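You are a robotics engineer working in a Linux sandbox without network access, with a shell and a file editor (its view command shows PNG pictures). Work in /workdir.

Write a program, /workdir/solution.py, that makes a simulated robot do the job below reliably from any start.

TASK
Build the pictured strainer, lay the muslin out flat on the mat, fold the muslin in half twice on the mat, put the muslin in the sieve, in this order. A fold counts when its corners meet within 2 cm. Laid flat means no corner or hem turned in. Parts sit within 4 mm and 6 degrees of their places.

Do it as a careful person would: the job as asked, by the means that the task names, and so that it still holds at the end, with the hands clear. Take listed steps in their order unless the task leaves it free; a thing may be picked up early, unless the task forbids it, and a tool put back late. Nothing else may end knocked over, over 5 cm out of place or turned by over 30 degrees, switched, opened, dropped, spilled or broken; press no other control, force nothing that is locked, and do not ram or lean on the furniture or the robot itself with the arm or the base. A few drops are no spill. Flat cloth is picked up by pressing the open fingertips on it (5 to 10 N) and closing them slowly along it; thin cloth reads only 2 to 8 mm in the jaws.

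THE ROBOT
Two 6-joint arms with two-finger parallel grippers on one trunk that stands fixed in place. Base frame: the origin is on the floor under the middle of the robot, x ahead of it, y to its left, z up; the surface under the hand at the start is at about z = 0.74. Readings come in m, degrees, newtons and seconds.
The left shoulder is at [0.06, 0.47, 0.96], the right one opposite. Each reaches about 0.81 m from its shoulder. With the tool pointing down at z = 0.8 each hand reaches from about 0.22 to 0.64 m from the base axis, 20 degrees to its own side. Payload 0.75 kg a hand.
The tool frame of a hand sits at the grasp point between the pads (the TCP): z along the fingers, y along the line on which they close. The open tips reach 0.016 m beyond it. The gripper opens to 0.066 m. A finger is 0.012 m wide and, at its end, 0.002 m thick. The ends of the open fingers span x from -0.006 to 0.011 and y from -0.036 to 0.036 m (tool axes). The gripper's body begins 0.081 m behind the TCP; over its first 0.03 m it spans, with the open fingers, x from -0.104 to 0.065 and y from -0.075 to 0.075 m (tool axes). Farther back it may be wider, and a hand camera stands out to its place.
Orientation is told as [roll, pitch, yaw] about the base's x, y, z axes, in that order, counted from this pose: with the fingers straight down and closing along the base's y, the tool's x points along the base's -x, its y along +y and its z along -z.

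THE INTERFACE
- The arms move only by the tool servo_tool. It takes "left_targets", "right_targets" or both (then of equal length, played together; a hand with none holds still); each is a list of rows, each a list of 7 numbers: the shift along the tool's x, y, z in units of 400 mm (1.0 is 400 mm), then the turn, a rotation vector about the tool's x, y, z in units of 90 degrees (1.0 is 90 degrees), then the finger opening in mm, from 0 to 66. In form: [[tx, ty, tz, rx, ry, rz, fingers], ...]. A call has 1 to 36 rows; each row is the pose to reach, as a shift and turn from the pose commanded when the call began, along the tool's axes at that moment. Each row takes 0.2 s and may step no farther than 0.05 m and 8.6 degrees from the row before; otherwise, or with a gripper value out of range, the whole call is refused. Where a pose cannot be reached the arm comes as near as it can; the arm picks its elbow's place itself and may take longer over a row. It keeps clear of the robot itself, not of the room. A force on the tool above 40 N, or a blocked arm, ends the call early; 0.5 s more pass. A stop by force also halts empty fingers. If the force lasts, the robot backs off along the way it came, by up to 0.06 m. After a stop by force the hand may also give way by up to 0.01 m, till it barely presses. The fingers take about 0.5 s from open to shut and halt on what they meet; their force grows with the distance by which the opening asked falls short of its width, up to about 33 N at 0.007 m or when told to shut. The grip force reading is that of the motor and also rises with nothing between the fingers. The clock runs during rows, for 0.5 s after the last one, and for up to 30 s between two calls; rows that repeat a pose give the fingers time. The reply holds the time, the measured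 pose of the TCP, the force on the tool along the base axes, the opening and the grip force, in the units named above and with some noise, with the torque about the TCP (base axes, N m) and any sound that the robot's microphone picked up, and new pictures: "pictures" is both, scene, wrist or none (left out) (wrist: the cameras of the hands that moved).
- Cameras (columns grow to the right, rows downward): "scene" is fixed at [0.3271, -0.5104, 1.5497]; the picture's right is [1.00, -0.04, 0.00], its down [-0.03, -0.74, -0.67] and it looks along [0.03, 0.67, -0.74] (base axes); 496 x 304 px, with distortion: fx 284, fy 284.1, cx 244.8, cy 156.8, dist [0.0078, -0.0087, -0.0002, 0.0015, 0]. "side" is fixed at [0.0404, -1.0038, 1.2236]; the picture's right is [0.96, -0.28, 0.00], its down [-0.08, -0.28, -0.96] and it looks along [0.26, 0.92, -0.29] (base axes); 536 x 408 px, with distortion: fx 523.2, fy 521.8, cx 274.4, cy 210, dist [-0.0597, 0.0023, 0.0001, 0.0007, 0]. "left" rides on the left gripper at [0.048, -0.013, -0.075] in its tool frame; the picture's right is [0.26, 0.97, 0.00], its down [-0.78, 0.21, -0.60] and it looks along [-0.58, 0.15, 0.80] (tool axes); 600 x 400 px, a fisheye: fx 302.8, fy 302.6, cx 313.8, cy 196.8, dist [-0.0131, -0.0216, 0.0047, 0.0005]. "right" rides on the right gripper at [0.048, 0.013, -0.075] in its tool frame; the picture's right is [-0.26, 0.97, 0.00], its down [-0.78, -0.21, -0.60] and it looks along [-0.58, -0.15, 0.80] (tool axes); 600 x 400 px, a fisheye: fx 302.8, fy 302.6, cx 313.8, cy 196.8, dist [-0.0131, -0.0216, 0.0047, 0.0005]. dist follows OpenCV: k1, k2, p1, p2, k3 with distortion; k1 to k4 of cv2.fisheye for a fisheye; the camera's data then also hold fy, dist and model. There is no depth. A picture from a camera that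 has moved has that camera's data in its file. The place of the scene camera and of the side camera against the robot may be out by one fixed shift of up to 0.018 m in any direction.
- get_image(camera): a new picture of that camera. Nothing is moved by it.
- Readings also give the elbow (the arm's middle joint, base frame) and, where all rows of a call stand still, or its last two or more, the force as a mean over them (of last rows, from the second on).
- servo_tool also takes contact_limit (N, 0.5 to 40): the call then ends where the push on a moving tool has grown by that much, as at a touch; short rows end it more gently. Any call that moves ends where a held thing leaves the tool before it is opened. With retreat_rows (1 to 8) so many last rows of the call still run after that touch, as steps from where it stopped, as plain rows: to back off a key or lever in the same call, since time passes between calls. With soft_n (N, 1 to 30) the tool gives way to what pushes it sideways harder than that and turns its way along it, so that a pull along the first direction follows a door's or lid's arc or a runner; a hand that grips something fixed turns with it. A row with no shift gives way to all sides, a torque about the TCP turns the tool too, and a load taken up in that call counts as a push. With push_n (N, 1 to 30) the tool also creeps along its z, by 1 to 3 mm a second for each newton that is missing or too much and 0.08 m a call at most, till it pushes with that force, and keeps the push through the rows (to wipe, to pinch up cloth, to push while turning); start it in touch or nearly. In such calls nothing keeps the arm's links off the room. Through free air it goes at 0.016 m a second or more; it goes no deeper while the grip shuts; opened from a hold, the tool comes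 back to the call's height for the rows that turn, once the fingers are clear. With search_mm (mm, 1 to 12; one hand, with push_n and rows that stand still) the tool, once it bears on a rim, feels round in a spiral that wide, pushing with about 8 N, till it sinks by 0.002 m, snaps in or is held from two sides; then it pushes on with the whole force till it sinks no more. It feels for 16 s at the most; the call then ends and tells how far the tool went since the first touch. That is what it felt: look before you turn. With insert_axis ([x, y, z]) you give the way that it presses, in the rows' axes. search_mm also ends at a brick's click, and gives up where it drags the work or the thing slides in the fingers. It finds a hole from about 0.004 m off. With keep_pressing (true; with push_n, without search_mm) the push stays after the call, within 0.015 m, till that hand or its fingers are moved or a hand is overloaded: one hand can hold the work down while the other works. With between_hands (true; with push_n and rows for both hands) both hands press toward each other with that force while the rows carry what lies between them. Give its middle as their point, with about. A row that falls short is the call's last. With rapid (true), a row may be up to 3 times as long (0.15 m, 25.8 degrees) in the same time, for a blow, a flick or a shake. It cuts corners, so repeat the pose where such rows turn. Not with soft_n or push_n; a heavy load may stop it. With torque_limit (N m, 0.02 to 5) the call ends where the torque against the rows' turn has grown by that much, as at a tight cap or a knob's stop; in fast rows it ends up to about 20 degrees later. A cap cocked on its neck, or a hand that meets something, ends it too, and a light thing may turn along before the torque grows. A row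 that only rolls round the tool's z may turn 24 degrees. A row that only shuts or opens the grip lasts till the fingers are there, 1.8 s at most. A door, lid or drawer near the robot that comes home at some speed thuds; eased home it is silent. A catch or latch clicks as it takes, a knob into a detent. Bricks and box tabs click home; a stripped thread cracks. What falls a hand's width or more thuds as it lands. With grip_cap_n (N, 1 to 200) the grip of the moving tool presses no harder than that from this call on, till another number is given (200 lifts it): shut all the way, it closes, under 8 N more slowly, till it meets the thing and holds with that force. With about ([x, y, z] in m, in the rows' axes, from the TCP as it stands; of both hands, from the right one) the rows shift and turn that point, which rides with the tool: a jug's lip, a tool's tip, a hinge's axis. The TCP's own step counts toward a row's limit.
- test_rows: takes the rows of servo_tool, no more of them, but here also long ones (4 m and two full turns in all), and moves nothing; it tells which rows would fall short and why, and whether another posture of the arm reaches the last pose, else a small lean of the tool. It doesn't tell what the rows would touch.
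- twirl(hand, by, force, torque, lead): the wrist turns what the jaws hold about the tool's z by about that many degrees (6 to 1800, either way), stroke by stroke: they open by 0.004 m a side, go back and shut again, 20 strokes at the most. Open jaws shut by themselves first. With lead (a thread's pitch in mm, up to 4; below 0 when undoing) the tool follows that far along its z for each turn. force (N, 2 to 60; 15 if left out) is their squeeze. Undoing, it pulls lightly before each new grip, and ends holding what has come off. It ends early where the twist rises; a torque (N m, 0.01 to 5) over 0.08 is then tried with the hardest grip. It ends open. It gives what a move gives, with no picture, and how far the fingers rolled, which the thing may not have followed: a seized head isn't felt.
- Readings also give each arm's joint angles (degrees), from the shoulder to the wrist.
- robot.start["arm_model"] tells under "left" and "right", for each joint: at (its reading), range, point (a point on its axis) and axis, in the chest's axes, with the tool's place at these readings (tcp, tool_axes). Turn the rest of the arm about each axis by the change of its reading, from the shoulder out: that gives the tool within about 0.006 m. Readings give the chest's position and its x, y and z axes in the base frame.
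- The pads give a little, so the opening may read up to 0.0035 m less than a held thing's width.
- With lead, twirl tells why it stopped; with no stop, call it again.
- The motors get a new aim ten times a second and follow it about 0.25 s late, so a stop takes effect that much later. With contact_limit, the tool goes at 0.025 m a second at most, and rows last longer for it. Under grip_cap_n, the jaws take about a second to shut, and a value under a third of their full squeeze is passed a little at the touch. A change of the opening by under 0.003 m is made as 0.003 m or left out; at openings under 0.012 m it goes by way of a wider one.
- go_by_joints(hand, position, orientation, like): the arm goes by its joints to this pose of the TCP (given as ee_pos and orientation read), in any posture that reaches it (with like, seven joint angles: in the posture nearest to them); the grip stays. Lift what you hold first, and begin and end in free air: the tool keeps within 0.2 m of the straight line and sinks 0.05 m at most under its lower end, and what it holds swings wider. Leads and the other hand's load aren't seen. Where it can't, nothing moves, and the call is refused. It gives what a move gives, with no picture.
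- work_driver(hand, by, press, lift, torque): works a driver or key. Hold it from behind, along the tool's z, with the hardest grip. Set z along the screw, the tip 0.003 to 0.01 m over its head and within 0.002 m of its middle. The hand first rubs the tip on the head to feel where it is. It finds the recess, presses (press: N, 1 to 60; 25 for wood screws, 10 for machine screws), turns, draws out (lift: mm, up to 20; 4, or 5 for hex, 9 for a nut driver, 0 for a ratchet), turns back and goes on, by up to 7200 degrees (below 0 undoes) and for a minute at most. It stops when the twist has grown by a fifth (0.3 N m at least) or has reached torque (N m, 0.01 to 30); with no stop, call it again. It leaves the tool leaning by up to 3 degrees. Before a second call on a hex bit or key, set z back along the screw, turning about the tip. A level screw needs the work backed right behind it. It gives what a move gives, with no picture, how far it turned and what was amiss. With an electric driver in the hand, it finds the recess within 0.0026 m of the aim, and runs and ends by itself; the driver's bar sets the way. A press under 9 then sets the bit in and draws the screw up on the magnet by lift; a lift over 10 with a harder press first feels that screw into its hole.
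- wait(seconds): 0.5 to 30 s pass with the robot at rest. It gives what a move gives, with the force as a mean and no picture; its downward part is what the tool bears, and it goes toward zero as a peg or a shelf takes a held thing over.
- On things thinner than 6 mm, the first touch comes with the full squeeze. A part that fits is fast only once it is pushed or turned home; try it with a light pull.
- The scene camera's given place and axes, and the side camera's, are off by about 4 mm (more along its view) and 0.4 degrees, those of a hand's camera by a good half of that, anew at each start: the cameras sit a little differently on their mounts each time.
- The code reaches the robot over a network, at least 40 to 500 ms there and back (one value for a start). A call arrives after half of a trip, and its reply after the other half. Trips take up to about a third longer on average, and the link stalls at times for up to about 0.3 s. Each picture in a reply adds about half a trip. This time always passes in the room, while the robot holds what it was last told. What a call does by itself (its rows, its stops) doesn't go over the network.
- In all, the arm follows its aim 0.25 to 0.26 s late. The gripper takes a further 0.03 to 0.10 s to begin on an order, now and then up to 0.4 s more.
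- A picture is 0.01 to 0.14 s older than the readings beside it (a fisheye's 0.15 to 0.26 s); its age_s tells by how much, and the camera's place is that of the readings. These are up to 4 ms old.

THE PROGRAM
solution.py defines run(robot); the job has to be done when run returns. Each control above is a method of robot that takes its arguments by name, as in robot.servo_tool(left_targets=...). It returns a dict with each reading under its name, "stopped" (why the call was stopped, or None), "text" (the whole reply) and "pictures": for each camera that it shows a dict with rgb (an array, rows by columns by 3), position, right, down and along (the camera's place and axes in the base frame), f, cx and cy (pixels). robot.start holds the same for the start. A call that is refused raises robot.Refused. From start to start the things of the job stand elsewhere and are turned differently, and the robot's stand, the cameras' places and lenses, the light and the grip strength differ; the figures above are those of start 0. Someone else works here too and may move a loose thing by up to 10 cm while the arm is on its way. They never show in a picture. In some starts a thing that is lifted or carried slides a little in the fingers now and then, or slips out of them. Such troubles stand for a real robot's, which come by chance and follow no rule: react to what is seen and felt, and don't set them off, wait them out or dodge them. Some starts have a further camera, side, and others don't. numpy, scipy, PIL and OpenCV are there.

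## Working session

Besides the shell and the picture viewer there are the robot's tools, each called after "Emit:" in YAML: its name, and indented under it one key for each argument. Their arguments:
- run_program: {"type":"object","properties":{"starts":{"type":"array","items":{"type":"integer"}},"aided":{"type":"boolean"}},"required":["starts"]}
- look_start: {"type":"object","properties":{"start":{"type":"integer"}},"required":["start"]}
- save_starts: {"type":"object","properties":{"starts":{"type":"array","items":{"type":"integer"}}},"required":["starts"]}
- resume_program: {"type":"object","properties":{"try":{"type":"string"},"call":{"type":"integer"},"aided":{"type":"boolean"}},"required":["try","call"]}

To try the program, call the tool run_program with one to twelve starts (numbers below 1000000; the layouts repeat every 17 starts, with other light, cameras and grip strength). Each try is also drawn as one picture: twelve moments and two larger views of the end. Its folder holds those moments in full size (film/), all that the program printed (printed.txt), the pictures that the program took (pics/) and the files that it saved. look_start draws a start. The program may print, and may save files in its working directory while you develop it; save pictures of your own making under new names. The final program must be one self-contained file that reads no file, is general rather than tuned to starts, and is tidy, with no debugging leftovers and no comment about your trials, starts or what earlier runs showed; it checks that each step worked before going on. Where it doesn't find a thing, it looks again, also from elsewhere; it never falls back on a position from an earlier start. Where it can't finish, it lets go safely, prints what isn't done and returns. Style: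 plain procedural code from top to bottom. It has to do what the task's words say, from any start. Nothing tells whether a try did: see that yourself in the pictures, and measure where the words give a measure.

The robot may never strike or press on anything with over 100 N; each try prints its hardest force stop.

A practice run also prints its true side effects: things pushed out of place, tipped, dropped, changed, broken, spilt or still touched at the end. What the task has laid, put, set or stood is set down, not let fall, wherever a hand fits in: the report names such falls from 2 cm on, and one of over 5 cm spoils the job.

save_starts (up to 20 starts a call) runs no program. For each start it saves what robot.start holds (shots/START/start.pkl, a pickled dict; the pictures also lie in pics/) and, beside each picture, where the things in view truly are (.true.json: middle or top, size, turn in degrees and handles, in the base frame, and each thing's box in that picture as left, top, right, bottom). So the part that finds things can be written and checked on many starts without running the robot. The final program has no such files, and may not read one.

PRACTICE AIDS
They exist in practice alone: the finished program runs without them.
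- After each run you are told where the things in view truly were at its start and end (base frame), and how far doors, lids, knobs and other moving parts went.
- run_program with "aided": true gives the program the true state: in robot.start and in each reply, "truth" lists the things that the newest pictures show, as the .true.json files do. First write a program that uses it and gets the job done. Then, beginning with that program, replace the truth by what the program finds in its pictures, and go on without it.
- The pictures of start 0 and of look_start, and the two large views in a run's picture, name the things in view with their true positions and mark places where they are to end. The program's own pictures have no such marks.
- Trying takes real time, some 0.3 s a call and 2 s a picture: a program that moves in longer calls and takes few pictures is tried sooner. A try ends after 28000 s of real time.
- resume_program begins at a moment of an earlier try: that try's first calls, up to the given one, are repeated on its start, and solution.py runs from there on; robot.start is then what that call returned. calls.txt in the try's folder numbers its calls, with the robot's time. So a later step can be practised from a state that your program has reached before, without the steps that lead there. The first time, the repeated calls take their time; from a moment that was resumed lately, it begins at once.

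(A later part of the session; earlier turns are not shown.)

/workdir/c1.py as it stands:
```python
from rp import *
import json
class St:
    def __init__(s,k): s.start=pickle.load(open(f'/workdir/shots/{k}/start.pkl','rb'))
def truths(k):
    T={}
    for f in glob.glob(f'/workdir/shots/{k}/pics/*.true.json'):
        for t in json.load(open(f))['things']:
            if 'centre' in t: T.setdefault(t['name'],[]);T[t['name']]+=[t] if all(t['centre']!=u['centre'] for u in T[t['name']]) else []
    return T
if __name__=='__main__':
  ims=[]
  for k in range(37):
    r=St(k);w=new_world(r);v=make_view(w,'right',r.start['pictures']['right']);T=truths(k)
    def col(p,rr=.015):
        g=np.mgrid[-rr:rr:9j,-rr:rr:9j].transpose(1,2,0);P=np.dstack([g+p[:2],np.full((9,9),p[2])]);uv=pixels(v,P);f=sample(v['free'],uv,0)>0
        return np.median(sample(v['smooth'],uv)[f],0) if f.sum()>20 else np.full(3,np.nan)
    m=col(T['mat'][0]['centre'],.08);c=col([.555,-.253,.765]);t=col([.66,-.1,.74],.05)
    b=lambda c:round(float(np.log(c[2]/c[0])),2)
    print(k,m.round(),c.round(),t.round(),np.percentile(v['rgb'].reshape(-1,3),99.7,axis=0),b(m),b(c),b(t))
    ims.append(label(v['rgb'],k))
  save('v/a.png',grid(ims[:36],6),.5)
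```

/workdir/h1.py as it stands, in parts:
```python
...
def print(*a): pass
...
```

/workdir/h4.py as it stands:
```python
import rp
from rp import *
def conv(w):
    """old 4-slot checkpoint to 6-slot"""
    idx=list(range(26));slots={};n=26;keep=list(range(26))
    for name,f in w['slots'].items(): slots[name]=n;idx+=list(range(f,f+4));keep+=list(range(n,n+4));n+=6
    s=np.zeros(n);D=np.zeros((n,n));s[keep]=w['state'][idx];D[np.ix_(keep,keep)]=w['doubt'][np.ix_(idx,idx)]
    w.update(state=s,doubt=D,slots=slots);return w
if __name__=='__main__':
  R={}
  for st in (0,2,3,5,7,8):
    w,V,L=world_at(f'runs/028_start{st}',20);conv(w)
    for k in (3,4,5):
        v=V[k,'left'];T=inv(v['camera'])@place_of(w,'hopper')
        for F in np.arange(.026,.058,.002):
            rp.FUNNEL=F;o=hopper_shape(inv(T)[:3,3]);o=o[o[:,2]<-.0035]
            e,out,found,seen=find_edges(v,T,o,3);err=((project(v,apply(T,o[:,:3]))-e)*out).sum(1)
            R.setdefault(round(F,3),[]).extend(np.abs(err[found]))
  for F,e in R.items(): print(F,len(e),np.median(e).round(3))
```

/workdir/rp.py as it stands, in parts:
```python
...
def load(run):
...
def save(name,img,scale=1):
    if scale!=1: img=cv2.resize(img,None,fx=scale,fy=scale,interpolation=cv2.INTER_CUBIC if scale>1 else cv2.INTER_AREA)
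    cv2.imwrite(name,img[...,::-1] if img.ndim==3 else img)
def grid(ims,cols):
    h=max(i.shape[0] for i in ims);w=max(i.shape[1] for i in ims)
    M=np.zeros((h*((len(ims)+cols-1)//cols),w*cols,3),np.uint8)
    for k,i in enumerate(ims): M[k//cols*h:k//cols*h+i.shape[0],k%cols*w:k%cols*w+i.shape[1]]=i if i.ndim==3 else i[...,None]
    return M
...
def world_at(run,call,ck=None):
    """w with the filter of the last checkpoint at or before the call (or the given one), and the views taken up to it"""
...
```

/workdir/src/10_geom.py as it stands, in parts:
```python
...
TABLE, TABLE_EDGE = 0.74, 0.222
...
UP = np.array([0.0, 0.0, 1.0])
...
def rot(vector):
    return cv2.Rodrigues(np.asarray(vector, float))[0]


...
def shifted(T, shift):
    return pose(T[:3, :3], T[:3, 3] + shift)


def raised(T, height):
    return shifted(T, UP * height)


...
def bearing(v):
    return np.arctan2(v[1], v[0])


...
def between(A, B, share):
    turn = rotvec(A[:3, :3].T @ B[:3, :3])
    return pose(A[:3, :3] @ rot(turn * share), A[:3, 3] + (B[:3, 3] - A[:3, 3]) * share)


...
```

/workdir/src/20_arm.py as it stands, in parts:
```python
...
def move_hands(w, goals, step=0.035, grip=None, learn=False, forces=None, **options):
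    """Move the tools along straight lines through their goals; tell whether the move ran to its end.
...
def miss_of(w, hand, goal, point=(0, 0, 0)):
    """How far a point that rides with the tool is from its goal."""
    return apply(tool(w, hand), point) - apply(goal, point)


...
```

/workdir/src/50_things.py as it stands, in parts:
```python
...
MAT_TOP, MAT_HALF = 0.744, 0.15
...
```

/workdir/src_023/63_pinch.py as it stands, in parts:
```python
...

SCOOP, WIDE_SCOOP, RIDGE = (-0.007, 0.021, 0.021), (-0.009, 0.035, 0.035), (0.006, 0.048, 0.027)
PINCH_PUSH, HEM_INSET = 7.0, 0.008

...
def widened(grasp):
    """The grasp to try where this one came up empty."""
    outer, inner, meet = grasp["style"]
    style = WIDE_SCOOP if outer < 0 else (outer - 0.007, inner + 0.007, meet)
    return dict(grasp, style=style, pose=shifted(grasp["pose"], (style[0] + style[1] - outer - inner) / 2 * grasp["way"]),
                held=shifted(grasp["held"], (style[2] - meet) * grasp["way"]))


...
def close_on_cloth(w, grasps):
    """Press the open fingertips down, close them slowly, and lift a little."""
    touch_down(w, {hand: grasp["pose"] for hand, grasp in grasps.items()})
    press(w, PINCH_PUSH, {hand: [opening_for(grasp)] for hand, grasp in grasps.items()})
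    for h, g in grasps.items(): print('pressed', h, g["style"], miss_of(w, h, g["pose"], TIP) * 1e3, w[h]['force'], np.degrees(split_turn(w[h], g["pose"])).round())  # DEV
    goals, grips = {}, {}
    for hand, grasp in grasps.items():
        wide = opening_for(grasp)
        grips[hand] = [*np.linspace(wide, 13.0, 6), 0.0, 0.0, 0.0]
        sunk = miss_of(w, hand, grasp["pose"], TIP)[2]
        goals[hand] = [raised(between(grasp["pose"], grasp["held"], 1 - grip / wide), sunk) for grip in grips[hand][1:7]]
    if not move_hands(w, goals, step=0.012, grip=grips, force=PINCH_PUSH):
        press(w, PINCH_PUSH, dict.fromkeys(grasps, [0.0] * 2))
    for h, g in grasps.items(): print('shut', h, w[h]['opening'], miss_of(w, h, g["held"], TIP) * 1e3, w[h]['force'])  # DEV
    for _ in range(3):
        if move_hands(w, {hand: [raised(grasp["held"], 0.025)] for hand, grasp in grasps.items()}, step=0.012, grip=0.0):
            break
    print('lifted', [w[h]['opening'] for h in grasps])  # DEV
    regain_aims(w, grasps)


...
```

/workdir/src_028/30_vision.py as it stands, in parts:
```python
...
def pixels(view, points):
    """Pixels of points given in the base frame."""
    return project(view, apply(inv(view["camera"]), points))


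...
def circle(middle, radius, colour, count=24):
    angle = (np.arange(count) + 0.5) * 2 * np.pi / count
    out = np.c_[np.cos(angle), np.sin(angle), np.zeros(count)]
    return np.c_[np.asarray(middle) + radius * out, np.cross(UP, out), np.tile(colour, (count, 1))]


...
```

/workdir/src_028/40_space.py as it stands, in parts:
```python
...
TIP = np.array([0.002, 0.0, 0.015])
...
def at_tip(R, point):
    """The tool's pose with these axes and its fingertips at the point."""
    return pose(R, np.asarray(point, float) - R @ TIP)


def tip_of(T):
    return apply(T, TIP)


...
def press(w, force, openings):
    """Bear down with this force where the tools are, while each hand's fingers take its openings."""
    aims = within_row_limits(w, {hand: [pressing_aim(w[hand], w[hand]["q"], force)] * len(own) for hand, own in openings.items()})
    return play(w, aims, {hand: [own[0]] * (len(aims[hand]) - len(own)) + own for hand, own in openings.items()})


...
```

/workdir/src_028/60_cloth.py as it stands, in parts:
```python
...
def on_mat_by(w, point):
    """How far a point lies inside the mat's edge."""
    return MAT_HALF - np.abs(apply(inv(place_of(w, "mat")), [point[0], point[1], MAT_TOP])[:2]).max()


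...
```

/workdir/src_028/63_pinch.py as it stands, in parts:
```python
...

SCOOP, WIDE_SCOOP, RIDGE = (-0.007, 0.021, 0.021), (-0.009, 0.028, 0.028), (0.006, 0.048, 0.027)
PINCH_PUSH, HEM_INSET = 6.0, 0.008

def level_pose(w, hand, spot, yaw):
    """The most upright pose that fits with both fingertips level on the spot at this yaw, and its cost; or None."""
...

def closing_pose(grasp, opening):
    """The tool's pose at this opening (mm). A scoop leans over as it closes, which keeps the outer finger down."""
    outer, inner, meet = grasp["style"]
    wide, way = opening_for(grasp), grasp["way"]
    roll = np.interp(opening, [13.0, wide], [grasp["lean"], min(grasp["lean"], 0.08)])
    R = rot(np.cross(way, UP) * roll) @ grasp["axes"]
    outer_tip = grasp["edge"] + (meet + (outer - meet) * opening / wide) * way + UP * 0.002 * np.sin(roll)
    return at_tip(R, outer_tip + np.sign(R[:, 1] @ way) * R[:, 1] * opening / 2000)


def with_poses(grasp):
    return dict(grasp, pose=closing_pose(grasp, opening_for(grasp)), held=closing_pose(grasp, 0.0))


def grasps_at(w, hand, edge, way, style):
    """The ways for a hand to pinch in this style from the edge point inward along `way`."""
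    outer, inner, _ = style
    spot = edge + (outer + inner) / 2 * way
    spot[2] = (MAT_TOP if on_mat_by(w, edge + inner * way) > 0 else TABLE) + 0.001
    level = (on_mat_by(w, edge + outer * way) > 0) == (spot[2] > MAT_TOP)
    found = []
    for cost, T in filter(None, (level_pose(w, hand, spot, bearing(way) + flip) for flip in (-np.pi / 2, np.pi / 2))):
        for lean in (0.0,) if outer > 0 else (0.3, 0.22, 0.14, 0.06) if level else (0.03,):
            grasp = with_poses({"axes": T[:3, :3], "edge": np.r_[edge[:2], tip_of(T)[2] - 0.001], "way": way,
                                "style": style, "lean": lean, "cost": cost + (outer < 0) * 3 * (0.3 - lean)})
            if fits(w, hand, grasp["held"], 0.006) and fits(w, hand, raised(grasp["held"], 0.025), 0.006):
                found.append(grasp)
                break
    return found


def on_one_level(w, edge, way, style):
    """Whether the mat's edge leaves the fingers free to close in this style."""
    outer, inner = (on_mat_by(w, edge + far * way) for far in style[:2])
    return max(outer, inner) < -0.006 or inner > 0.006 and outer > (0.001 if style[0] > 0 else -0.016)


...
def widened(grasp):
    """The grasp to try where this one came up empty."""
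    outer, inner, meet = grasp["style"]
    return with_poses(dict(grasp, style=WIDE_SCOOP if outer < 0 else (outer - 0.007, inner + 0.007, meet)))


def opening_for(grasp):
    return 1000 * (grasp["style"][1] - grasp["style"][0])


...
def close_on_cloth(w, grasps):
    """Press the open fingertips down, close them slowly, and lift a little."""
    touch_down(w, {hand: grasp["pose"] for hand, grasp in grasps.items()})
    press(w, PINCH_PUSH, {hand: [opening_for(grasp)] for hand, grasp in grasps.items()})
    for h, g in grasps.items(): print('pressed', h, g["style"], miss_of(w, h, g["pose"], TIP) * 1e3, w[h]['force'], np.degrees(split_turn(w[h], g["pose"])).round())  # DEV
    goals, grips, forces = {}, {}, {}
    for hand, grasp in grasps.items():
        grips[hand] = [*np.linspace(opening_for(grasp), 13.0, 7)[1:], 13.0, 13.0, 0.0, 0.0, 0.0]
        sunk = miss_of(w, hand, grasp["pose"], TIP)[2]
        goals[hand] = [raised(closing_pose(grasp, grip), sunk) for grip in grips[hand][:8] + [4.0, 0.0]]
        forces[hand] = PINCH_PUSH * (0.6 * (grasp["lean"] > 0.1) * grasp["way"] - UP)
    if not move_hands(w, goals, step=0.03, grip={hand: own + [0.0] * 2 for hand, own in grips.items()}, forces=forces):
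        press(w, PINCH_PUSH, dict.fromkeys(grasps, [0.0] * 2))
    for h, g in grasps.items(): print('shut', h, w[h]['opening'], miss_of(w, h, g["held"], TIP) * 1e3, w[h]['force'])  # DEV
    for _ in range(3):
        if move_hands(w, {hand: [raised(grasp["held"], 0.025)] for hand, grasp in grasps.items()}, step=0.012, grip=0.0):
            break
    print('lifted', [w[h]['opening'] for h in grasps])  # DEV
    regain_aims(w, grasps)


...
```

```bash
cd /workdir && python3 s7.py 023 026 027 | sed 's/ (u outward.*//' | grep -v down2 | paste - - - | sed -E 's/ +/ /g; s/\t/ |/g' | cut -c1-230; for r in 023 026 027; do for d in runs/${r}_start*; do awk '/fold plan/{n++} n==2' $d/log.txt | grep -E "pressed|shut|lifted" | head -3 | sed -E 's/^\[[^]]*\] //; s/ +/ /g' | tr '\n' '|' | cut -c1-220 | sed "s|^|$d |"; echo; done; done | grep pressed | sed 's/runs\///'
```

```text
023_start0 stay [1, 0] move [2, 3] | seen1 0.5 [(3, 1, 1), (-3, -1, 3), (-238, 0, 7), (-233, 0, 10)] spread 242 | seen2 0.35 [(3, 1, 1), (-6, 2, 3), (-190, 25, 1), (-12, -2, 12)] spread 195
023_start1 stay [0, 3] move [1, 2] | seen1 0.49 [(2, 0, 1), (-2, 0, 2), (-223, -4, 3), (-241, 4, 15)] spread 244 | seen2 0.31 [(2, 0, 1), (-16, 1, 2), (-145, 23, 12), (4, -15, 1)] spread 155
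023_start3 stay [0, 3] move [1, 2] | seen1 0.51 [(-1, -2, 8), (1, 2, 10), (-225, -7, 1), (-241, 7, 10)] spread 242 | seen2 0.25 [(-1, -2, 7), (-9, 6, 7), (-15, -15, 16), (21, -8, 22)] spread 38
023_start4 stay [3, 0] move [1, 2] | seen1 0.49 [(-8, 1, 3), (8, -1, 8), (-221, -5, 0), (-237, 5, 10)] spread 245 | seen2 0.26 [(-9, 1, 1), (9, -1, 7), (-17, -5, 18), (8, -1, 16)] spread 29
023_start5 stay [2, 1] move [3, 0] | seen1 0.5 [(6, 1, 1), (-6, -1, 5), (-229, -5, 5), (-239, 5, 9)] spread 245 | seen2 0.27 [(6, 1, 1), (-3, 3, 2), (-6, -1, 4), (19, 3, 3)] spread 26
023_start6 stay [3, 0] move [2, 1] | seen1 0.49 [(5, 0, 1), (-5, 0, 3), (-241, 3, 1), (-244, -3, 3)] spread 249 | seen2 0.34 [(5, 0, 1), (-5, 0, 3), (-152, 44, 6), (-2, -5, 8)] spread 163
023_start7 stay [0, 1] move [2, 3] | seen1 0.52 [(12, 4, 3), (-12, -4, 3), (-241, -14, 1), (-228, 14, 1)] spread 253 | seen2 0.26 [(13, 5, 2), (-12, -4, 2), (-1, -29, 19), (11, 6, 12)] spread 40
023_start8 stay [2, 1] move [3, 0] | seen1 0.5 [(4, 7, 9), (-4, -7, 22), (-238, 1, 1), (-237, -1, 5)] spread 242 | seen2 0.35 [(3, 6, 11), (0, -6, 18), (-172, 32, 1), (-13, 3, 12)] spread 178
023_start9 stay [0, 1] move [3, 2] | seen1 0.49 [(3, 1, 3), (-3, -1, 8), (-227, -7, 0), (-223, 7, 4)] spread 230 | seen2 0.25 [(4, 2, 2), (-1, -1, 6), (-20, -13, 20), (-5, 0, 11)] spread 34
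023_start10 stay [0, 3] move [2, 1] | seen1 0.51 [(1, 0, 1), (-1, 0, 7), (-240, 7, 1), (-232, -7, 3)] spread 241 | seen2 0.33 [(1, 0, 1), (-5, 1, 8), (-6, -11, 12), (-171, 13, 9)] spread 172
023_start11 stay [2, 1] move [0, 3] | seen1 0.5 [(-5, 0, 9), (5, 0, 17), (-234, 9, 4), (-221, -9, 15)] spread 239 | seen2 0.35 [(-5, 0, 9), (3, 0, 19), (-13, -2, 13), (-166, 5, 2)] spread 170
026_start0 stay [3, 0] move [1, 2] | seen1 0.51 [(0, -2, 0), (0, 2, 14), (-237, 0, 2), (-243, 0, 3)] spread 243 | seen2 0.32 [(1, -4, 0), (-5, 6, 13), (-46, -43, 12), (-139, 41, 1)] spread 146
026_start5 stay [0, 1] move [3, 2] | seen1 0.5 [(2, 3, 1), (-2, -3, 17), (-239, -1, 0), (-240, 1, 1)] spread 242 | seen2 0.33 [(2, 4, 1), (-2, -3, 17), (-164, 32, 3), (-2, -1, 21)] spread 169
026_start7 stay [1, 0] move [3, 2] | seen1 0.5 [(-8, -8, 4), (8, 8, 5), (-223, 6, 1), (-239, -6, 7)] spread 248 | seen2 0.35 [(-8, -8, 2), (8, 7, 9), (6, -7, 19), (-143, 40, 1)] spread 157
026_start8 stay [0, 1] move [3, 2] | seen1 0.49 [(8, -1, 1), (-8, 1, 17), (-237, 0, 1), (-236, 0, 11)] spread 245 | seen2 0.26 [(9, -1, 1), (7, 3, 5), (5, 4, 16), (14, 7, 3)] spread 17
026_start9 stay [0, 3] move [2, 1] | seen1 0.53 [(8, -10, 2), (-8, 10, 10), (-244, -1, 1), (-224, 1, 11)] spread 252 | seen2 0.27 [(9, -9, 3), (-8, 10, 9), (-3, 7, 21), (-4, 5, 4)] spread 27
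023_start0 pressed right (-0.007, 0.021, 0.021) [ 1.0677 2.3587 -0.2246] [2. 4.1 7.5] [ 7. -29. 20.]|shut right 0.005 [-5.1786 4.0003 0.6211] [-0.6 3.5 5.2]|lifted [0.0013]|
023_start1 pressed left (-0.007, 0.021, 0.021) [-0.3174 0.6533 -0.6077] [ 0.9 -0.3 14.2] [-3. -0. 2.]|shut left 0.0017 [2.0529 4.5843 0.3284] [-1.3 1.4 5.3]|lifted [0.0017]|
023_start10 pressed left (-0.007, 0.021, 0.021) [ 0.2366 0.6966 -0.4087] [ 1.6 -0.1 12.6] [ -3. 1. -12.]|shut left 0.0016 [3.2216 4.6383 0.3859] [ 1.9 2.1 12.2]|lifted [0.0016]|
023_start11 pressed left (-0.007, 0.021, 0.021) [ 0.2477 0.013 -0.3619] [-1.3 2.1 4.6] [-3. -0. 2.]|shut left 0.0031 [2.6081 5.0376 0.1336] [1.4 1.7 6.6]|lifted [0.0018]|
023_start3 pressed left (-0.007, 0.021, 0.021) [ 1.2195 0.1455 -0.3631] [ 0.2 -1. 8.8] [-3. 0. -2.]|shut left 0.0018 [ 4.5991 8.1617 -0.0158] [1.7 3.4 9.1]|lifted [0.0018]|
023_start4 pressed left (-0.007, 0.021, 0.021) [ 0.1658 -1.2907 0.1266] [ 2.3 -1.4 4.6] [ -3. 1. -16.]|shut left 0.0062 [7.8237 9.7327 1.2769] [ 5.2 3.4 13.2]|lifted [0.0019]|
023_start5 pressed right (-0.007, 0.021, 0.021) [ 0.6376 -0.0228 -0.3778] [ 3.9 3.3 11.2] [ 3. 1. 16.]|shut right 0.0067 [ 8.9273 -9.7665 0.8624] [ 6.6 -3.6 11. ]|lifted [0.0019]|
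023_start6 pressed left (-0.007, 0.021, 0.021) [ 0.3814 0.2378 -0.6678] [-0.8 1.3 8.3] [-3. 15. -1.]|shut left 0.0018 [2.8764 3.7175 0.1992] [-2.3 5. 6.1]|lifted [0.0018]|
023_start7 pressed left (-0.007, 0.021, 0.021) [ 1.5677 -1.4825 0.6117] [ 2.9 -4.8 10.2] [ 4. -15. 1.]|shut left 0.0027 [-2.6642 -1.7141 1.3598] [-0.8 1.1 4.6]|lifted [0.0027]|
023_start8 pressed left (-0.007, 0.021, 0.021) [-0.2949 0.895 -0.4227] [ 2. -1.3 14. ] [-3. -1. 9.]|shut left 0.0018 [1.8669 5.8731 0.3379] [ 0.1 4.1 10.7]|lifted [0.0018]|
023_start9 pressed left (-0.007, 0.021, 0.021) [ 0.6899 -1.9993 0.5644] [ 3.3 -6.7 10.6] [ -1. -30. -9.]|shut left 0.0025 [-4.5827 -2.8241 0.8781] [-0.9 -1. 4.2]|lifted [0.0023]|
026_start0 pressed left (-0.007, 0.021, 0.021) [-0.1838 0.4084 0.0974] [-1.4 0.6 10. ] [-4. -1. 17.]|shut left 0.0017 [0.9044 0.3166 2.1605] [-0.6 1.6 3.1]|lifted [0.0017]|
026_start5 pressed right (-0.007, 0.021, 0.021) [-0.3081 -0.1129 -0.1246] [1.7 0.7 2.9] [ 4. 1. 18.]|shut right 0.0026 [ 2.6835 -3.3524 2.9024] [-1.6 -8.5 10.8]|lifted [0.0016]|
026_start7 pressed left (-0.007, 0.021, 0.021) [ 0.6473 0.0324 -0.5323] [0.1 1. 4.9] [-5. 5. 3.]|shut left 0.0023 [3.0744 0.9406 1.1377] [-1.7 3.1 9.1]|lifted [0.0015]|
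026_start8 pressed left (-0.007, 0.021, 0.021) [-1.2261 0.7151 -0.6371] [-0.4 1.6 8.1] [-5. -0. 2.]|shut left 0.0018 [ 3.0025 -1.2294 4.925 ] [-0.3 4.8 12.7]|lifted [0.0018]|
026_start9 pressed left (-0.007, 0.021, 0.021) [-1.0978 0.0755 -0.5237] [ 4.1 -1.2 4.9] [ -4. 1. -13.]|shut left 0.0044 [-0.539 2.6146 0.2761] [-2.3 8.1 13.9]|lifted [0.0016]|
```

```bash
cd /workdir && python3 - <<'E'
p='src/63_pinch.py'; s=open(p).read()
s=s.replace('''SCOOP, WIDE_SCOOP, RIDGE = (-0.007, 0.021, 0.021), (-0.009, 0.028, 0.028), (0.006, 0.048, 0.027)
PINCH_PUSH, HEM_INSET = 6.0, 0.008''','''SCOOP, WIDE_SCOOP, RIDGE = (-0.007, 0.021, 0.021), (-0.009, 0.035, 0.035), (0.006, 0.048, 0.027)
PINCH_PUSH, SCOOP_TILT, HEM_INSET = 7.0, 0.06, 0.008''')
a=s.index('def closing_pose'); b=s.index('def on_one_level')
s=s[:a]+'''def grasps_at(w, hand, edge, way, style):
    """The ways for a hand to pinch in this style from the edge point inward along `way`: its poses open and shut."""
    outer, inner, meet = style
    spot = edge + (outer + inner) / 2 * way
    spot[2] = (MAT_TOP if on_mat_by(w, edge + inner * way) > 0 else TABLE) + 0.001
    level = (on_mat_by(w, edge + outer * way) > 0) == (spot[2] > MAT_TOP)
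    tilt = 0.0 if outer > 0 else SCOOP_TILT if level else SCOOP_TILT / 2
    found = []
    for cost, T in filter(None, (level_pose(w, hand, spot, bearing(way) + flip) for flip in (-np.pi / 2, np.pi / 2))):
        T = at_tip(rot(np.cross(way, UP) * tilt) @ T[:3, :3], tip_of(T))
        found.append({"cost": cost, "way": way, "style": style, "pose": T, "held": shifted(T, (meet - (outer + inner) / 2) * way)})
    return found


def closing_pose(grasp, opening):
    return between(grasp["held"], grasp["pose"], opening / opening_for(grasp))


'''+s[b:]
s=s.replace('''    return with_poses(dict(grasp, style=WIDE_SCOOP if outer < 0 else (outer - 0.007, inner + 0.007, meet)))
''','''    style = WIDE_SCOOP if outer < 0 else (outer - 0.007, inner + 0.007, meet)
    return dict(grasp, style=style, pose=shifted(grasp["pose"], (style[0] + style[1] - outer - inner) / 2 * grasp["way"]),
                held=shifted(grasp["held"], (style[2] - meet) * grasp["way"]))
''')
a=s.index('    goals, grips, forces = {}, {}, {}'); b=s.index('        press(w, PINCH_PUSH, dict.fromkeys')
s=s[:a]+'''    goals, grips = {}, {}
    for hand, grasp in grasps.items():
        grips[hand] = [*np.linspace(opening_for(grasp), 13.0, 6), 0.0, 0.0, 0.0]
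        sunk = miss_of(w, hand, grasp["pose"], TIP)[2]
        goals[hand] = [raised(closing_pose(grasp, grip), sunk) for grip in grips[hand][1:7]]
    if not move_hands(w, goals, step=0.012, grip=grips, forces=dict.fromkeys(grasps, -PINCH_PUSH * UP)):
'''+s[b:]
open(p,'w').write(s)
E
sed -n 75,100p src_023/63_pinch.py; grep -n "force" src_023/20_arm.py
```

```text
    touch_down(w, {hand: grasp["pose"] for hand, grasp in grasps.items()})
    press(w, PINCH_PUSH, {hand: [opening_for(grasp)] for hand, grasp in grasps.items()})
    for h, g in grasps.items(): print('pressed', h, g["style"], miss_of(w, h, g["pose"], TIP) * 1e3, w[h]['force'], np.degrees(split_turn(w[h], g["pose"])).round())  # DEV
    goals, grips = {}, {}
    for hand, grasp in grasps.items():
        wide = opening_for(grasp)
        grips[hand] = [*np.linspace(wide, 13.0, 6), 0.0, 0.0, 0.0]
        sunk = miss_of(w, hand, grasp["pose"], TIP)[2]
        goals[hand] = [raised(between(grasp["pose"], grasp["held"], 1 - grip / wide), sunk) for grip in grips[hand][1:7]]
    if not move_hands(w, goals, step=0.012, grip=grips, force=PINCH_PUSH):
        press(w, PINCH_PUSH, dict.fromkeys(grasps, [0.0] * 2))
    for h, g in grasps.items(): print('shut', h, w[h]['opening'], miss_of(w, h, g["held"], TIP) * 1e3, w[h]['force'])  # DEV
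    for _ in range(3):
        if move_hands(w, {hand: [raised(grasp["held"], 0.025)] for hand, grasp in grasps.items()}, step=0.012, grip=0.0):
            break
    print('lifted', [w[h]['opening'] for h in grasps])  # DEV
    regain_aims(w, grasps)


def pinch(w, grasps):
    """Take the muslin with these grasps, widening those that come up empty; tell whether all hands hold it."""
    for hand in HANDS:
        if hand not in grasps:
            travel(w, {hand: park(w, hand)})
    travel(w, {hand: raised(grasp["pose"], 0.09) for hand, grasp in grasps.items()},
           {hand: [raised(grasp["pose"], 0.014)] for hand, grasp in grasps.items()},
73:        arm["force"] = np.array(reply.get(hand + "_mean force", reply[hand + "_wrist_force"]))
183:def lead_friction(w, hand, path, force):
199:        push = -force * chain(arm, q)[1][2] / STIFFNESS
204:def pressing_aim(arm, q, force):
205:    """The aim that makes the tool, when it rests on something at the joint readings q, bear down with this force."""
207:    torques = -force * chain(arm, q)[1][2]
223:def move_hands(w, goals, step=0.035, grip=None, learn=False, force=0.0, **options):
226:    `grip` is one opening, or each hand's openings in the last rows; `force` bears down on the way."""
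228:    plans = {hand: lead_friction(w, hand, paths[hand], force) for hand in goals}
```

```bash
cd /workdir && cat fake.py | head -60; for d in runs/027_start*; do echo $d $(grep -E "seen|SMOOTH|gaps" $d/log.txt | sed -E 's/.*seen ([0-9.]+).*\]\] ([0-9.]+).*/\2/; s/.*gaps //; s/.*SMOOTH/S/; s/ +/ /g; s/\.//g' | tr '\n' ' ' | sed -E 's/\[[0-9]{2,3} [0-9]{2,3} [0-9]{2,3} [0-9]{2,3}\]//g'); done | cut -c6-260
```

```text
"""a kinematic stand-in for the robot, to catch slips in the code before a real try"""
import sys,pickle,numpy as np,cv2,os,json,glob
src=open('/workdir/solution.py').read();G={};exec(compile(src,'solution.py','exec'),G);globals().update({k:v for k,v in G.items() if k not in('print','__builtins__')})
from c1 import truths
class Fake:
    class Refused(Exception): pass
    def __init__(s,k,poly):
        s.start=pickle.load(open(f'/workdir/shots/{k}/start.pkl','rb'));s.T=truths(k);s.start['truth']=[t for v in s.T.values() for t in v]
        s.w=new_world(s);s.aim={h:s.w[h]['read'] for h in HANDS};s.op={h:.066 for h in HANDS};s.t=0;s.polys=poly;s.n=0;s.q={h:s.w[h]['q'] for h in HANDS}
    def pic(s,h):
        p=dict(s.start['pictures'][h]);p['camera']=s.pose[h]@s.w[h]['mount'];uv=np.stack(np.indices((400,600))[::-1],-1).astype(float)
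        d=sight_lines(p,uv);o=p['camera'][:3,3];P=o+d*((.744-o[2])/np.minimum(d[...,2],-1e-3))[...,None]
        m=s.T['mat'][0];L=apply(inv(upright(*m['centre'],np.radians(m['yaw']))),P);im=np.zeros((400,600,3),np.uint8)+np.uint8([150,190,215]);im[np.abs(L[...,:2]).max(2)<.15]=110
        poly=np.array(s.polys[min(s.n,len(s.polys)-1)]);poly=poly+(m['centre'][:2] if s.n else 0)
        im[(cross2(np.roll(poly,-1,0)-poly,P[...,None,:2]-poly)>0).all(2)]=245;p['rgb']=im;del p['camera'];return p
    def reply(s,hands=(),pictures='none'):
        r={'t':s.t,'stopped':None,'text':'','truth':s.start['truth']};s.pose={}
        for h in HANDS:
            q=solve_joints(s.w[h],s.aim[h],s.q[h])
            if q is None: q=s.q[h];r['text']+=h+' hand out of reach'
            if ((q<s.w[h]['range'][:,0])|(q>s.w[h]['range'][:,1])).any(): print('JOINT LIMIT',h,np.degrees(q))
            s.q[h]=q;q=q+softness(s.w[h],q)[0];z=tip_of(chain(s.w[h],q)[0])[2];q=q if z>.744 else solve_joints(s.w[h],raised(chain(s.w[h],q)[0],.744-z),q);T=s.pose[h]=chain(s.w[h],q)[0];R=T[:3,:3]@DOWN
            r.update({h+'_ee_pos':T[:3,3],h+'_orientation':np.degrees([np.arctan2(R[2,1],R[2,2]),-np.arcsin(R[2,0]),np.arctan2(R[1,0],R[0,0])]),h+'_joint angles':np.insert(np.degrees(q),2,0),h+'_opening':s.op[h],h+'_wrist_force':[0,0,0],h+'_grasp_force':0})
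        r['pictures']={h:s.pic(h) for h in hands} if pictures in('wrist','both') else {}
        return r
    def go_by_joints(s,hand,position,orientation,like):
        r,p,y=np.radians(orientation);s.aim[hand]=pose(tool_axes(y,p,r),position);s.t+=1;return s.reply()
    def get_image(s,camera): return {'pictures':{camera:s.pic(camera)} if camera in HANDS else {}}
    def wait(s,seconds): return s.reply()
    def servo_tool(s,pictures='none',**k):
        hs=[h for h in HANDS if h+'_targets' in k];A={h:s.aim[h] for h in hs};was=min(s.op.values());worst=np.ones(2)
        for i in range(len(k[hs[0]+'_targets'])):
            for h in hs:
                r=np.array(k[h+'_targets'][i]);T=A[h]@from6(np.r_[r[:3]*.4,r[3:6]*np.pi/2]);d=to6(inv(s.aim[h])@T)
                assert np.linalg.norm(d[:3])<.05*(1+2*k.get('rapid',0)) and np.linalg.norm(d[3:])<.15*(1+2*k.get('rapid',0)),d
                s.aim[h]=T;s.op[h]=max(r[6]/1e3,.0016);q=solve_joints(s.w[h],T,s.q[h]);s.q[h]=s.q[h] if q is None else q
            B={h:arm_balls(s.w,h,s.aim[h]) for h in HANDS};g=gap_between(*B.values())
            b=s.T['strainer base'][0];rl=room_left(B['left'],[(upright(*b['centre'][:2],.868,np.radians(b['yaw'])),.122,.096),(upright(*b['centre'][:2],.892,np.radians(b['yaw'])),.088,.088)])
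            worst=np.minimum(worst,[g,rl])
            s.t+=.2
        if worst.min()<0: print('CLASH call',len(G['_LOG']),worst)
        if was<.003 and min(s.op.values())>.003 and 15<min(s.op.values())*1e3<17: s.n+=1
        s.t+=.7;return s.reply(hs,pictures)
POLY=[[[.5,-.29],[.62,-.3],[.63,-.22],[.54,-.18],[.49,-.23]],[[0,-.17],[.06,.03],[0,.11],[-.04,.04]],[[-.07,-.2],[.1,-.04],[-.07,.12]],[[-.12,-.13],[.1,-.12],[.12,.1],[-.08,.1]],[[-.12,-.13],[.12,-.13],[.12,.11],[-.12,.11]],[[-.12,-.13],[.0,-.13],[.0,.11],[-.12,.11]],[[-.12,-.13],[.0,-.13],[.0,-.01],[-.12,-.01]]]
if __name__=='__main__':
    os.makedirs('/tmp/fk',exist_ok=True);os.chdir('/tmp/fk')
    for k in map(int,sys.argv[1:]):
        G['_LOG'].clear();G['_OUT'].clear();print('start',k);G['run'](Fake(k,POLY))
027_start0
027_start1
027_start2
027_start3
027_start4
027_start5
027_start6
027_start7
027_start8
027_start9
```

```bash
cd /workdir && cat s6.py; python3 s6.py 026 | head -70 | cut -c1-200
```

```text
import sys,re,glob,numpy as np
def resid(c):
    # best square of side .24 through the corners: per-corner inward shortfall (after aligning on the two best)
    z=(c[:,0]+1j*c[:,1]); best=None
    sgn=1 if ((z[1]-z[0]).conjugate()*(z[2]-z[1])).imag>0 else -1
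    m=.1697*(1j*sgn)**np.arange(4); wt=np.ones(4)
    for _ in range(20):
        zc=(wt*z).sum()/wt.sum(); mc=(wt*m).sum()/wt.sum(); r=(wt*(z-zc)*(m-mc).conjugate()).sum(); r/=abs(r)
        e=z-zc-r*(m-mc); wt=1/np.maximum(abs(e),.003)
    return abs(e)*1e3
for d in sorted(glob.glob(f'runs/{sys.argv[1]}_start*'),key=lambda d:int(d.split('start')[1])):
    for l in open(d+'/log.txt'):
        if 'fold plan' in l: break
        if 'strokes' in l: print('    ',l.strip()[:170])
        m=re.search(r'cloth (seen|smoothed).*?(\[\[.*?\]\]) ([\d.]+)',l)
        if m and float(m[3])>.9:
            c=np.array(eval(m[2])); print(d.split('start')[1],l[1:4],m[1][:4],m[3],'err',resid(c).round().astype(int).tolist(),'z',(c[:,2]*1e3-744).round().astype(int).tolist())
0  96 seen 0.96 err [3, 5, 3, 18] z [6, 1, 1, 19]
     [ 96 308.1] strokes [('left', array([0.26, 0.08]), np.float64(0.1)), ('right', array([ 0.34, -0.15]), np.float64(0.2)), ('left', array([0.5 , 0.15]), np.float64(0.0)), ('
0 100 smoo 0.97 err [1, 3, 0, 19] z [3, 1, 1, 18]
0 105 smoo 0.96 err [3, 9, 8, 21] z [3, 1, 1, 16]
0 110 smoo 0.97 err [2, 1, 2, 15] z [3, 1, 0, 15]
0 111 seen 0.97 err [2, 1, 2, 15] z [3, 1, 0, 15]
2  86 seen 0.97 err [2, 23, 6, 1] z [4, 1, 11, 1]
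     [ 86 258.6] strokes [('right', array([ 0.25, -0.02]), np.float64(0.1)), ('left', array([0.33, 0.21]), np.float64(0.2)), ('right', array([ 0.48, -0.1 ]), np.float64(0.0)),
2  90 smoo 0.99 err [3, 27, 1, 2] z [3, 1, 12, 1]
2  95 smoo 0.98 err [5, 23, 5, 3] z [3, 1, 11, 2]
2 100 smoo 0.97 err [4, 31, 1, 2] z [3, 1, 11, 5]
2 101 seen 0.97 err [4, 31, 1, 2] z [3, 1, 11, 5]
2 115 seen 0.98 err [7, 24, 1, 21] z [1, 1, 9, 0]
     [115 354.4] strokes [('right', array([ 0.23, -0.04]), np.float64(0.1)), ('left', array([0.32, 0.19]), np.float64(0.2)), ('right', array([ 0.46, -0.12]), np.float64(0.0)),
2 119 smoo 0.99 err [7, 27, 1, 19] z [1, 1, 9, 1]
2 124 smoo 0.97 err [1, 25, 0, 50] z [-3, 1, 9, 3]
2 129 smoo 0.97 err [1, 24, 0, 50] z [-3, 1, 9, 3]
2 130 seen 0.97 err [1, 24, 0, 50] z [-3, 1, 9, 3]
3 121 seen 0.92 err [13, 20, 15, 3] z [12, 1, 1, 1]
     [121 323.3] strokes [('right', array([ 0.29, -0.06]), np.float64(0.1)), ('left', array([0.35, 0.18]), np.float64(0.2)), ('right', array([ 0.53, -0.11]), np.float64(0.0)),
3 126 smoo 0.95 err [4, 18, 11, 6] z [10, 1, 1, 11]
3 131 smoo 0.96 err [2, 17, 2, 7] z [11, 3, 1, 1]
3 132 seen 0.96 err [2, 17, 2, 7] z [11, 3, 1, 1]
3 148 seen 0.98 err [2, 22, 2, 9] z [10, 1, 1, 12]
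4  97 seen 0.94 err [0, 2, 1, 22] z [5, 18, 1, 19]
     [ 97 289.8] strokes [('right', array([ 0.28, -0.02]), np.float64(0.1)), ('left', array([0.34, 0.21]), np.float64(0.4)), ('right', array([ 0.51, -0.09]), np.float64(0.0)),
4 102 smoo 0.95 err [1, 4, 1, 11] z [3, 16, 1, 5]
4 107 smoo 0.95 err [1, 4, 2, 12] z [4, 16, 1, 5]
4 112 smoo 0.95 err [2, 0, 2, 10] z [4, 9, 1, 5]
4 113 seen 0.95 err [2, 0, 2, 10] z [4, 9, 1, 5]
4 126 seen 0.98 err [3, 2, 5, 13] z [5, 1, 1, 17]
5  55 seen 0.98 err [3, 23, 7, 1] z [4, 16, 1, 8]
     [ 55 173.9] strokes [('left', array([0.25, 0.09]), np.float64(0.1)), ('right', array([ 0.31, -0.15]), np.float64(0.2)), ('left', array([0.48, 0.15]), np.float64(0.0)), ('
5  59 smoo 0.97 err [1, 1, 2, 2] z [4, 15, 1, 8]
5  64 smoo 0.96 err [4, 10, 5, 2] z [6, 15, 1, 8]
5  69 smoo 0.97 err [2, 3, 3, 2] z [7, 16, 1, 6]
5  70 seen 0.97 err [2, 3, 3, 2] z [7, 16, 1, 6]
6 107 seen 0.98 err [1, 8, 3, 2] z [1, 12, 7, 1]
     [107 317.5] strokes [('left', array([0.23, 0.15]), np.float64(0.1)), ('right', array([ 0.25, -0.09]), np.float64(0.2)), ('left', array([0.47, 0.17]), np.float64(0.0)), ('
6 112 smoo 0.98 err [3, 7, 3, 3] z [1, 13, 6, -2]
6 116 smoo 0.98 err [5, 8, 6, 1] z [1, 12, 5, 2]
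6 121 smoo 0.99 err [4, 5, 3, 1] z [-1, 14, 5, 2]
6 122 seen 0.99 err [4, 5, 3, 1] z [-1, 14, 5, 2]
7 143 seen 0.96 err [1, 24, 12, 7] z [5, -1, -4, 1]
8  52 seen 0.94 err [5, 12, 3, 9] z [1, 9, 6, 8]
     [ 52 166.5] strokes [('left', array([0.27, 0.15]), np.float64(0.2)), ('right', array([ 0.27, -0.09]), np.float64(0.2)), ('left', array([0.51, 0.15]), np.float64(0.0)), ('
8  57 smoo 0.94 err [4, 12, 3, 10] z [1, 9, 7, 8]
8  61 smoo 0.95 err [4, 1, 6, 4] z [2, 8, 7, 8]
8  66 smoo 0.96 err [2, 2, 8, 2] z [-3, 7, 7, 8]
8  67 seen 0.96 err [2, 2, 8, 2] z [-3, 7, 7, 8]
9 101 seen 0.97 err [14, 10, 2, 8] z [1, 11, 5, 8]
     [101 309.1] strokes [('right', array([ 0.29, -0.06]), np.float64(0.1)), ('left', array([0.33, 0.18]), np.float64(0.3)), ('right', array([ 0.53, -0.1 ]), np.float64(0.0)),
9 106 smoo 0.94 err [21, 11, 2, 15] z [1, 11, 5, 3]
9 110 smoo 0.96 err [21, 4, 2, 7] z [1, 10, 4, -3]
9 115 smoo 0.97 err [1, 7, 3, 10] z [1, 10, 6, 1]
9 116 seen 0.97 err [1, 7, 3, 10] z [1, 10, 6, 1]
10 121 seen 0.91 err [36, 21, 2, 17] z [1, 9, 1, 5]
```

```bash
cd /workdir && python3 -c "
import cv2,numpy as np
a=cv2.imread('start0/pics/000_scene.png');b=cv2.imread('start0/pics/000_side.png')
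a=cv2.resize(a,None,fx=408/304,fy=408/304)
cv2.imwrite('v/a.png',np.hstack([a,b]))
import pickle
s=pickle.load(open('shots/0/start.pkl','rb'));print(s['arm_model']['left']['range'],s['arm_model']['left']['point'])"
python3 - <<'E'
import sys;sys.path.insert(0,'/workdir')
from c1 import truths
for k in range(17):
    T=truths(k);m=[t for t in T['mat'] if 'centre' in t][0];b=[t for t in T['strainer base'] if 'centre' in t][0];print(k,m['centre'][:2],m['yaw'],b['centre'][:2],b['yaw'])
E
```

```text
[[-175.0, 175.0], [-104.0, 70.0], [0.0, 0.0], [2.0, 178.0], [-175.0, 175.0], [-105.0, 126.0], [-175.0, 175.0]] [[0.06, 0.47, -0.048], [0.06, 0.47, 0.0], [0.06, 0.47, 0.0], [0.1091, 0.4625, 0.3018], [0.3067, 0.4325, 0.3086], [0.4055, 0.4174, 0.312], [0.4045, 0.4177, 0.2073]]
0 [0.409, 0.009] -74.0 [0.333, 0.348] -89.0
1 [0.404, 0.049] -87.0 [0.338, 0.353] -87.0
2 [0.41, 0.046] -109.0 [0.298, 0.404] -93.0
3 [0.428, 0.028] -97.0 [0.322, 0.379] -101.0
4 [0.417, 0.051] -101.0 [0.309, 0.37] -89.0
5 [0.396, 0.011] -77.0 [0.332, 0.385] -89.0
6 [0.397, 0.057] -89.0 [0.317, 0.357] -92.0
7 [0.42, 0.081] -88.0 [0.304, 0.397] -94.0
8 [0.381, 0.051] -83.0 [0.311, 0.392] -99.0
9 [0.424, 0.059] -97.0 [0.334, 0.371] -91.0
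10 [0.388, 0.019] -101.0 [0.316, 0.353] -96.0
11 [0.423, 0.035] -88.0 [0.317, 0.344] -87.0
12 [0.439, 0.06] -70.0 [0.32, 0.392] -89.0
13 [0.403, 0.031] -98.0 [0.315, 0.342] -91.0
14 [0.408, 0.027] -69.0 [0.327, 0.362] -87.0
15 [0.409, 0.026] -83.0 [0.298, 0.375] -90.0
16 [0.433, 0.051] -97.0 [0.327, 0.392] -84.0
```

View /workdir/v/a.png

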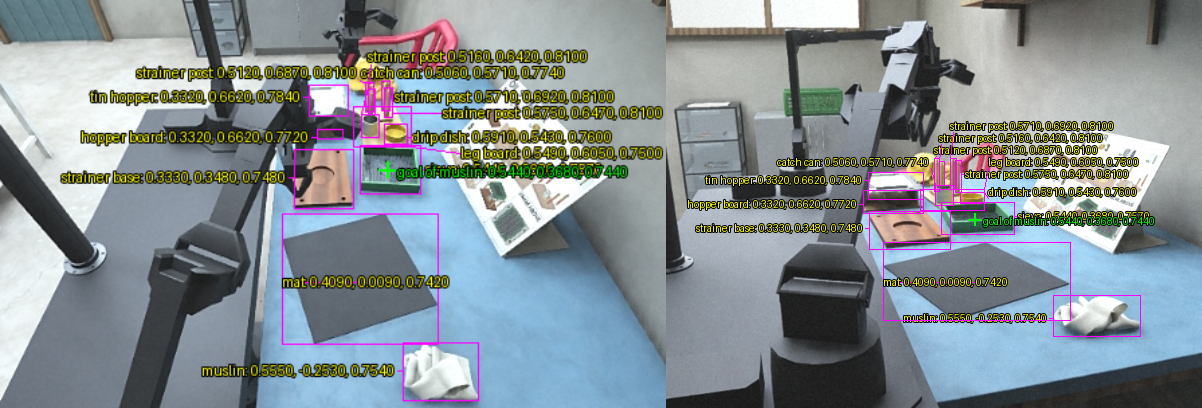

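```bash
cd /workdir && python3 - <<'E'
import pickle,numpy as np,cv2
s=pickle.load(open('shots/0/start.pkl','rb'))
ims=[]
for c in('scene','side'):
    p=s['pictures'][c];R=np.c_[p['right'],p['down'],p['along']];K=np.array([[p['f'],0,p['cx']],[0,p['fy'],p['cy']],[0,0,1]]);im=cv2.resize(p['rgb'],None,fx=2,fy=2,interpolation=cv2.INTER_CUBIC)
    for (x,z),col in (((.2,.74),(255,0,0)),((.2,.80),(0,255,0)),((.2,.84),(255,255,0))):
        P=np.array([[x,y,z] for y in np.arange(-.6,.7,.04)]);u=cv2.projectPoints((P-p['position'])@R,np.zeros(3),np.zeros(3),K,np.array(p['dist']))[0][:,0]
        for q in u: cv2.circle(im,tuple((q*2).astype(int).tolist()),2,col,-1)
    ims.append(im[:608,100:600] if c=='scene' else im[208:816,200:800])
cv2.imwrite('v/a.png',np.hstack(ims)[...,::-1])
E
```

```text
(no output)
```

View /workdir/v/a.png

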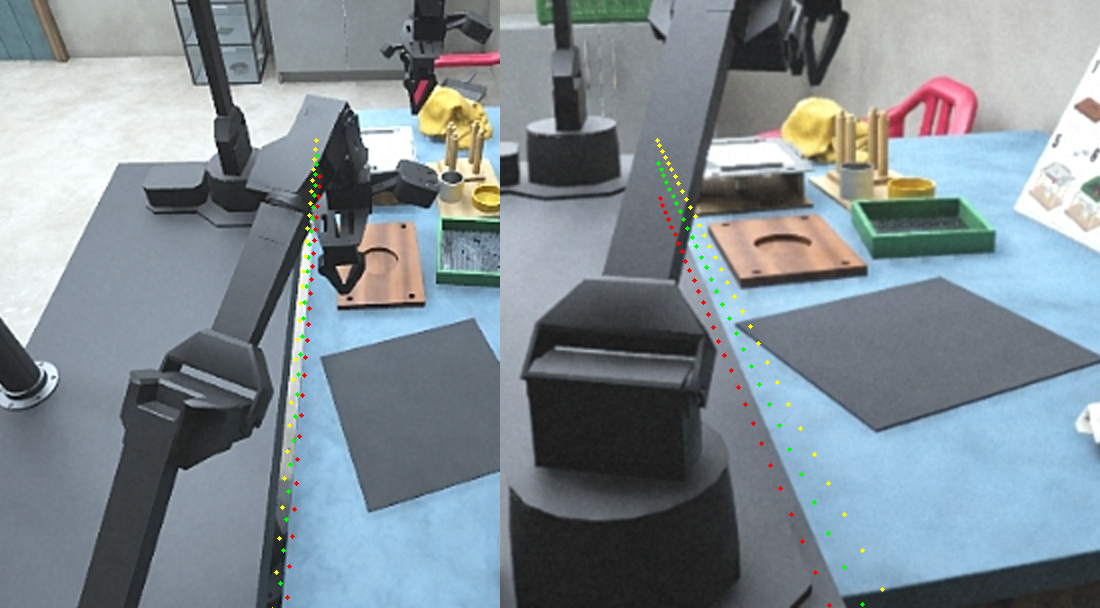

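```bash
cd /workdir && python3 - <<'E'
import pickle,numpy as np,cv2
for k in range(0,17):
    s=pickle.load(open(f'shots/{k}/start.pkl','rb'))
    if 'side' not in s['pictures']: continue
    X,Z=np.meshgrid(np.arange(.14,.22,.001),np.arange(.78,.88,.001));sc=1
    for c,ys in(('scene',np.arange(-.2,.05,.02)),('side',np.arange(-.25,.0,.02))):
        p=s['pictures'][c];R=np.c_[p['right'],p['down'],p['along']];K=np.array([[p['f'],0,p['cx']],[0,p['fy'],p['cy']],[0,0,1]]);g=cv2.GaussianBlur(p['rgb'].astype(np.float32).mean(2),(0,0),.8)
        gx=cv2.Sobel(g,-1,1,0);t=0
        for y in ys:
            P=np.c_[X.ravel(),np.full(X.size,y),Z.ravel()];u=cv2.projectPoints((P-p['position'])@R,np.zeros(3),np.zeros(3),K,np.array(p['dist']))[0][:,0].astype(np.float32).reshape(*X.shape,2)
            t=t+cv2.remap(gx,u[...,0],u[...,1],1)
        sc=sc*np.maximum(t if c=='side' else -t,0)
    i=sc.argmax();print(k,X.flat[i].round(3),Z.flat[i].round(3),s['chest position'],np.round(s['pictures']['side']['position'],2))
E
```

```text
0 0.178 0.833 [0.0, 0.0, 0.9601] [ 0.04 -1.    1.22]
1 0.169 0.868 [-0.0003, -0.0, 0.9601] [-0.04  1.15  1.1 ]
2 0.196 0.849 [-0.0, -0.0001, 0.9601] [-0.05  2.37  1.68]
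3 0.202 0.84 [0.0001, -0.0001, 0.9601] [0.03 1.5  1.39]
4 0.185 0.78 [0.0002, 0.0, 0.96] [-0.29  1.35  1.41]
5 0.188 0.78 [-0.0, -0.0001, 0.96] [ 0.38 -0.68  1.23]
6 0.183 0.879 [0.0001, 0.0001, 0.9601] [0.04 1.84 1.53]
7 0.19 0.879 [0.0, 0.0001, 0.9601] [-0.09  1.13  1.25]
8 0.17 0.836 [-0.0002, 0.0001, 0.9601] [ 0.09 -1.04  1.16]
9 0.203 0.848 [0.0, -0.0001, 0.9601] [0.35 1.21 1.31]
10 0.194 0.839 [-0.0001, -0.0001, 0.96] [0.2  1.96 1.22]
11 0.205 0.865 [0.0003, -0.0, 0.9598] [0.05 1.51 1.39]
12 0.166 0.832 [0.0, 0.0001, 0.96] [-0.25  1.42  1.21]
13 0.203 0.843 [0.0001, 0.0001, 0.9599] [0.02 1.87 1.55]
14 0.205 0.859 [-0.0002, 0.0001, 0.9598] [0.25 1.57 1.27]
15 0.2 0.865 [0.0001, 0.0, 0.9601] [0.59 1.21 1.26]
16 0.2 0.824 [-0.0001, -0.0001, 0.96] [-0.28 -0.42  1.17]
```

```bash
cd /workdir && cat > /tmp/p.py <<'E'
import sys;sys.path.insert(0,'/workdir')
from h4 import *
ims=[]
for st in (0,7):
    w,V,L=world_at(f'runs/028_start{st}',14);conv(w)
    for k in (3,4,8):
        v=V[k,'left'];im=v['rgb'].copy();print(st,k,v['camera'][:3,3])
        for (x,z),col in (((.178,.835),(255,0,0)),((.2,.74),(0,255,0))):
            for q in pixels(v,np.array([[x,y,z] for y in np.arange(-.6,.9,.03)])): cv2.circle(im,tuple(q.astype(int).tolist()),1,col,-1)
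        ims.append(im)
save('v/a.png',grid(ims,3),.8)
E
python3 /tmp/p.py
```

```text
Traceback (most recent call last):
  File "/tmp/p.py", line 5, in <module>
    w,V,L=world_at(f'runs/028_start{st}',14);conv(w)
          ~~~~~~~~^^^^^^^^^^^^^^^^^^^^^^^^^^
  File "/workdir/rp.py", line 45, in world_at
    s,L=load(run); cks=sorted(glob.glob(run+'/ck_*.pkl')); f=[c for c in cks if int(c[-7:-4])<=(call if ck is None else ck)][-1]
                                                             ~~~~~~~~~~~~~~~~~~~~~~~~~~~~~~~~~~~~~~~~~~~~~~~~~~~~~~~~~~~~~~~^^^^
IndexError: list index out of range
```

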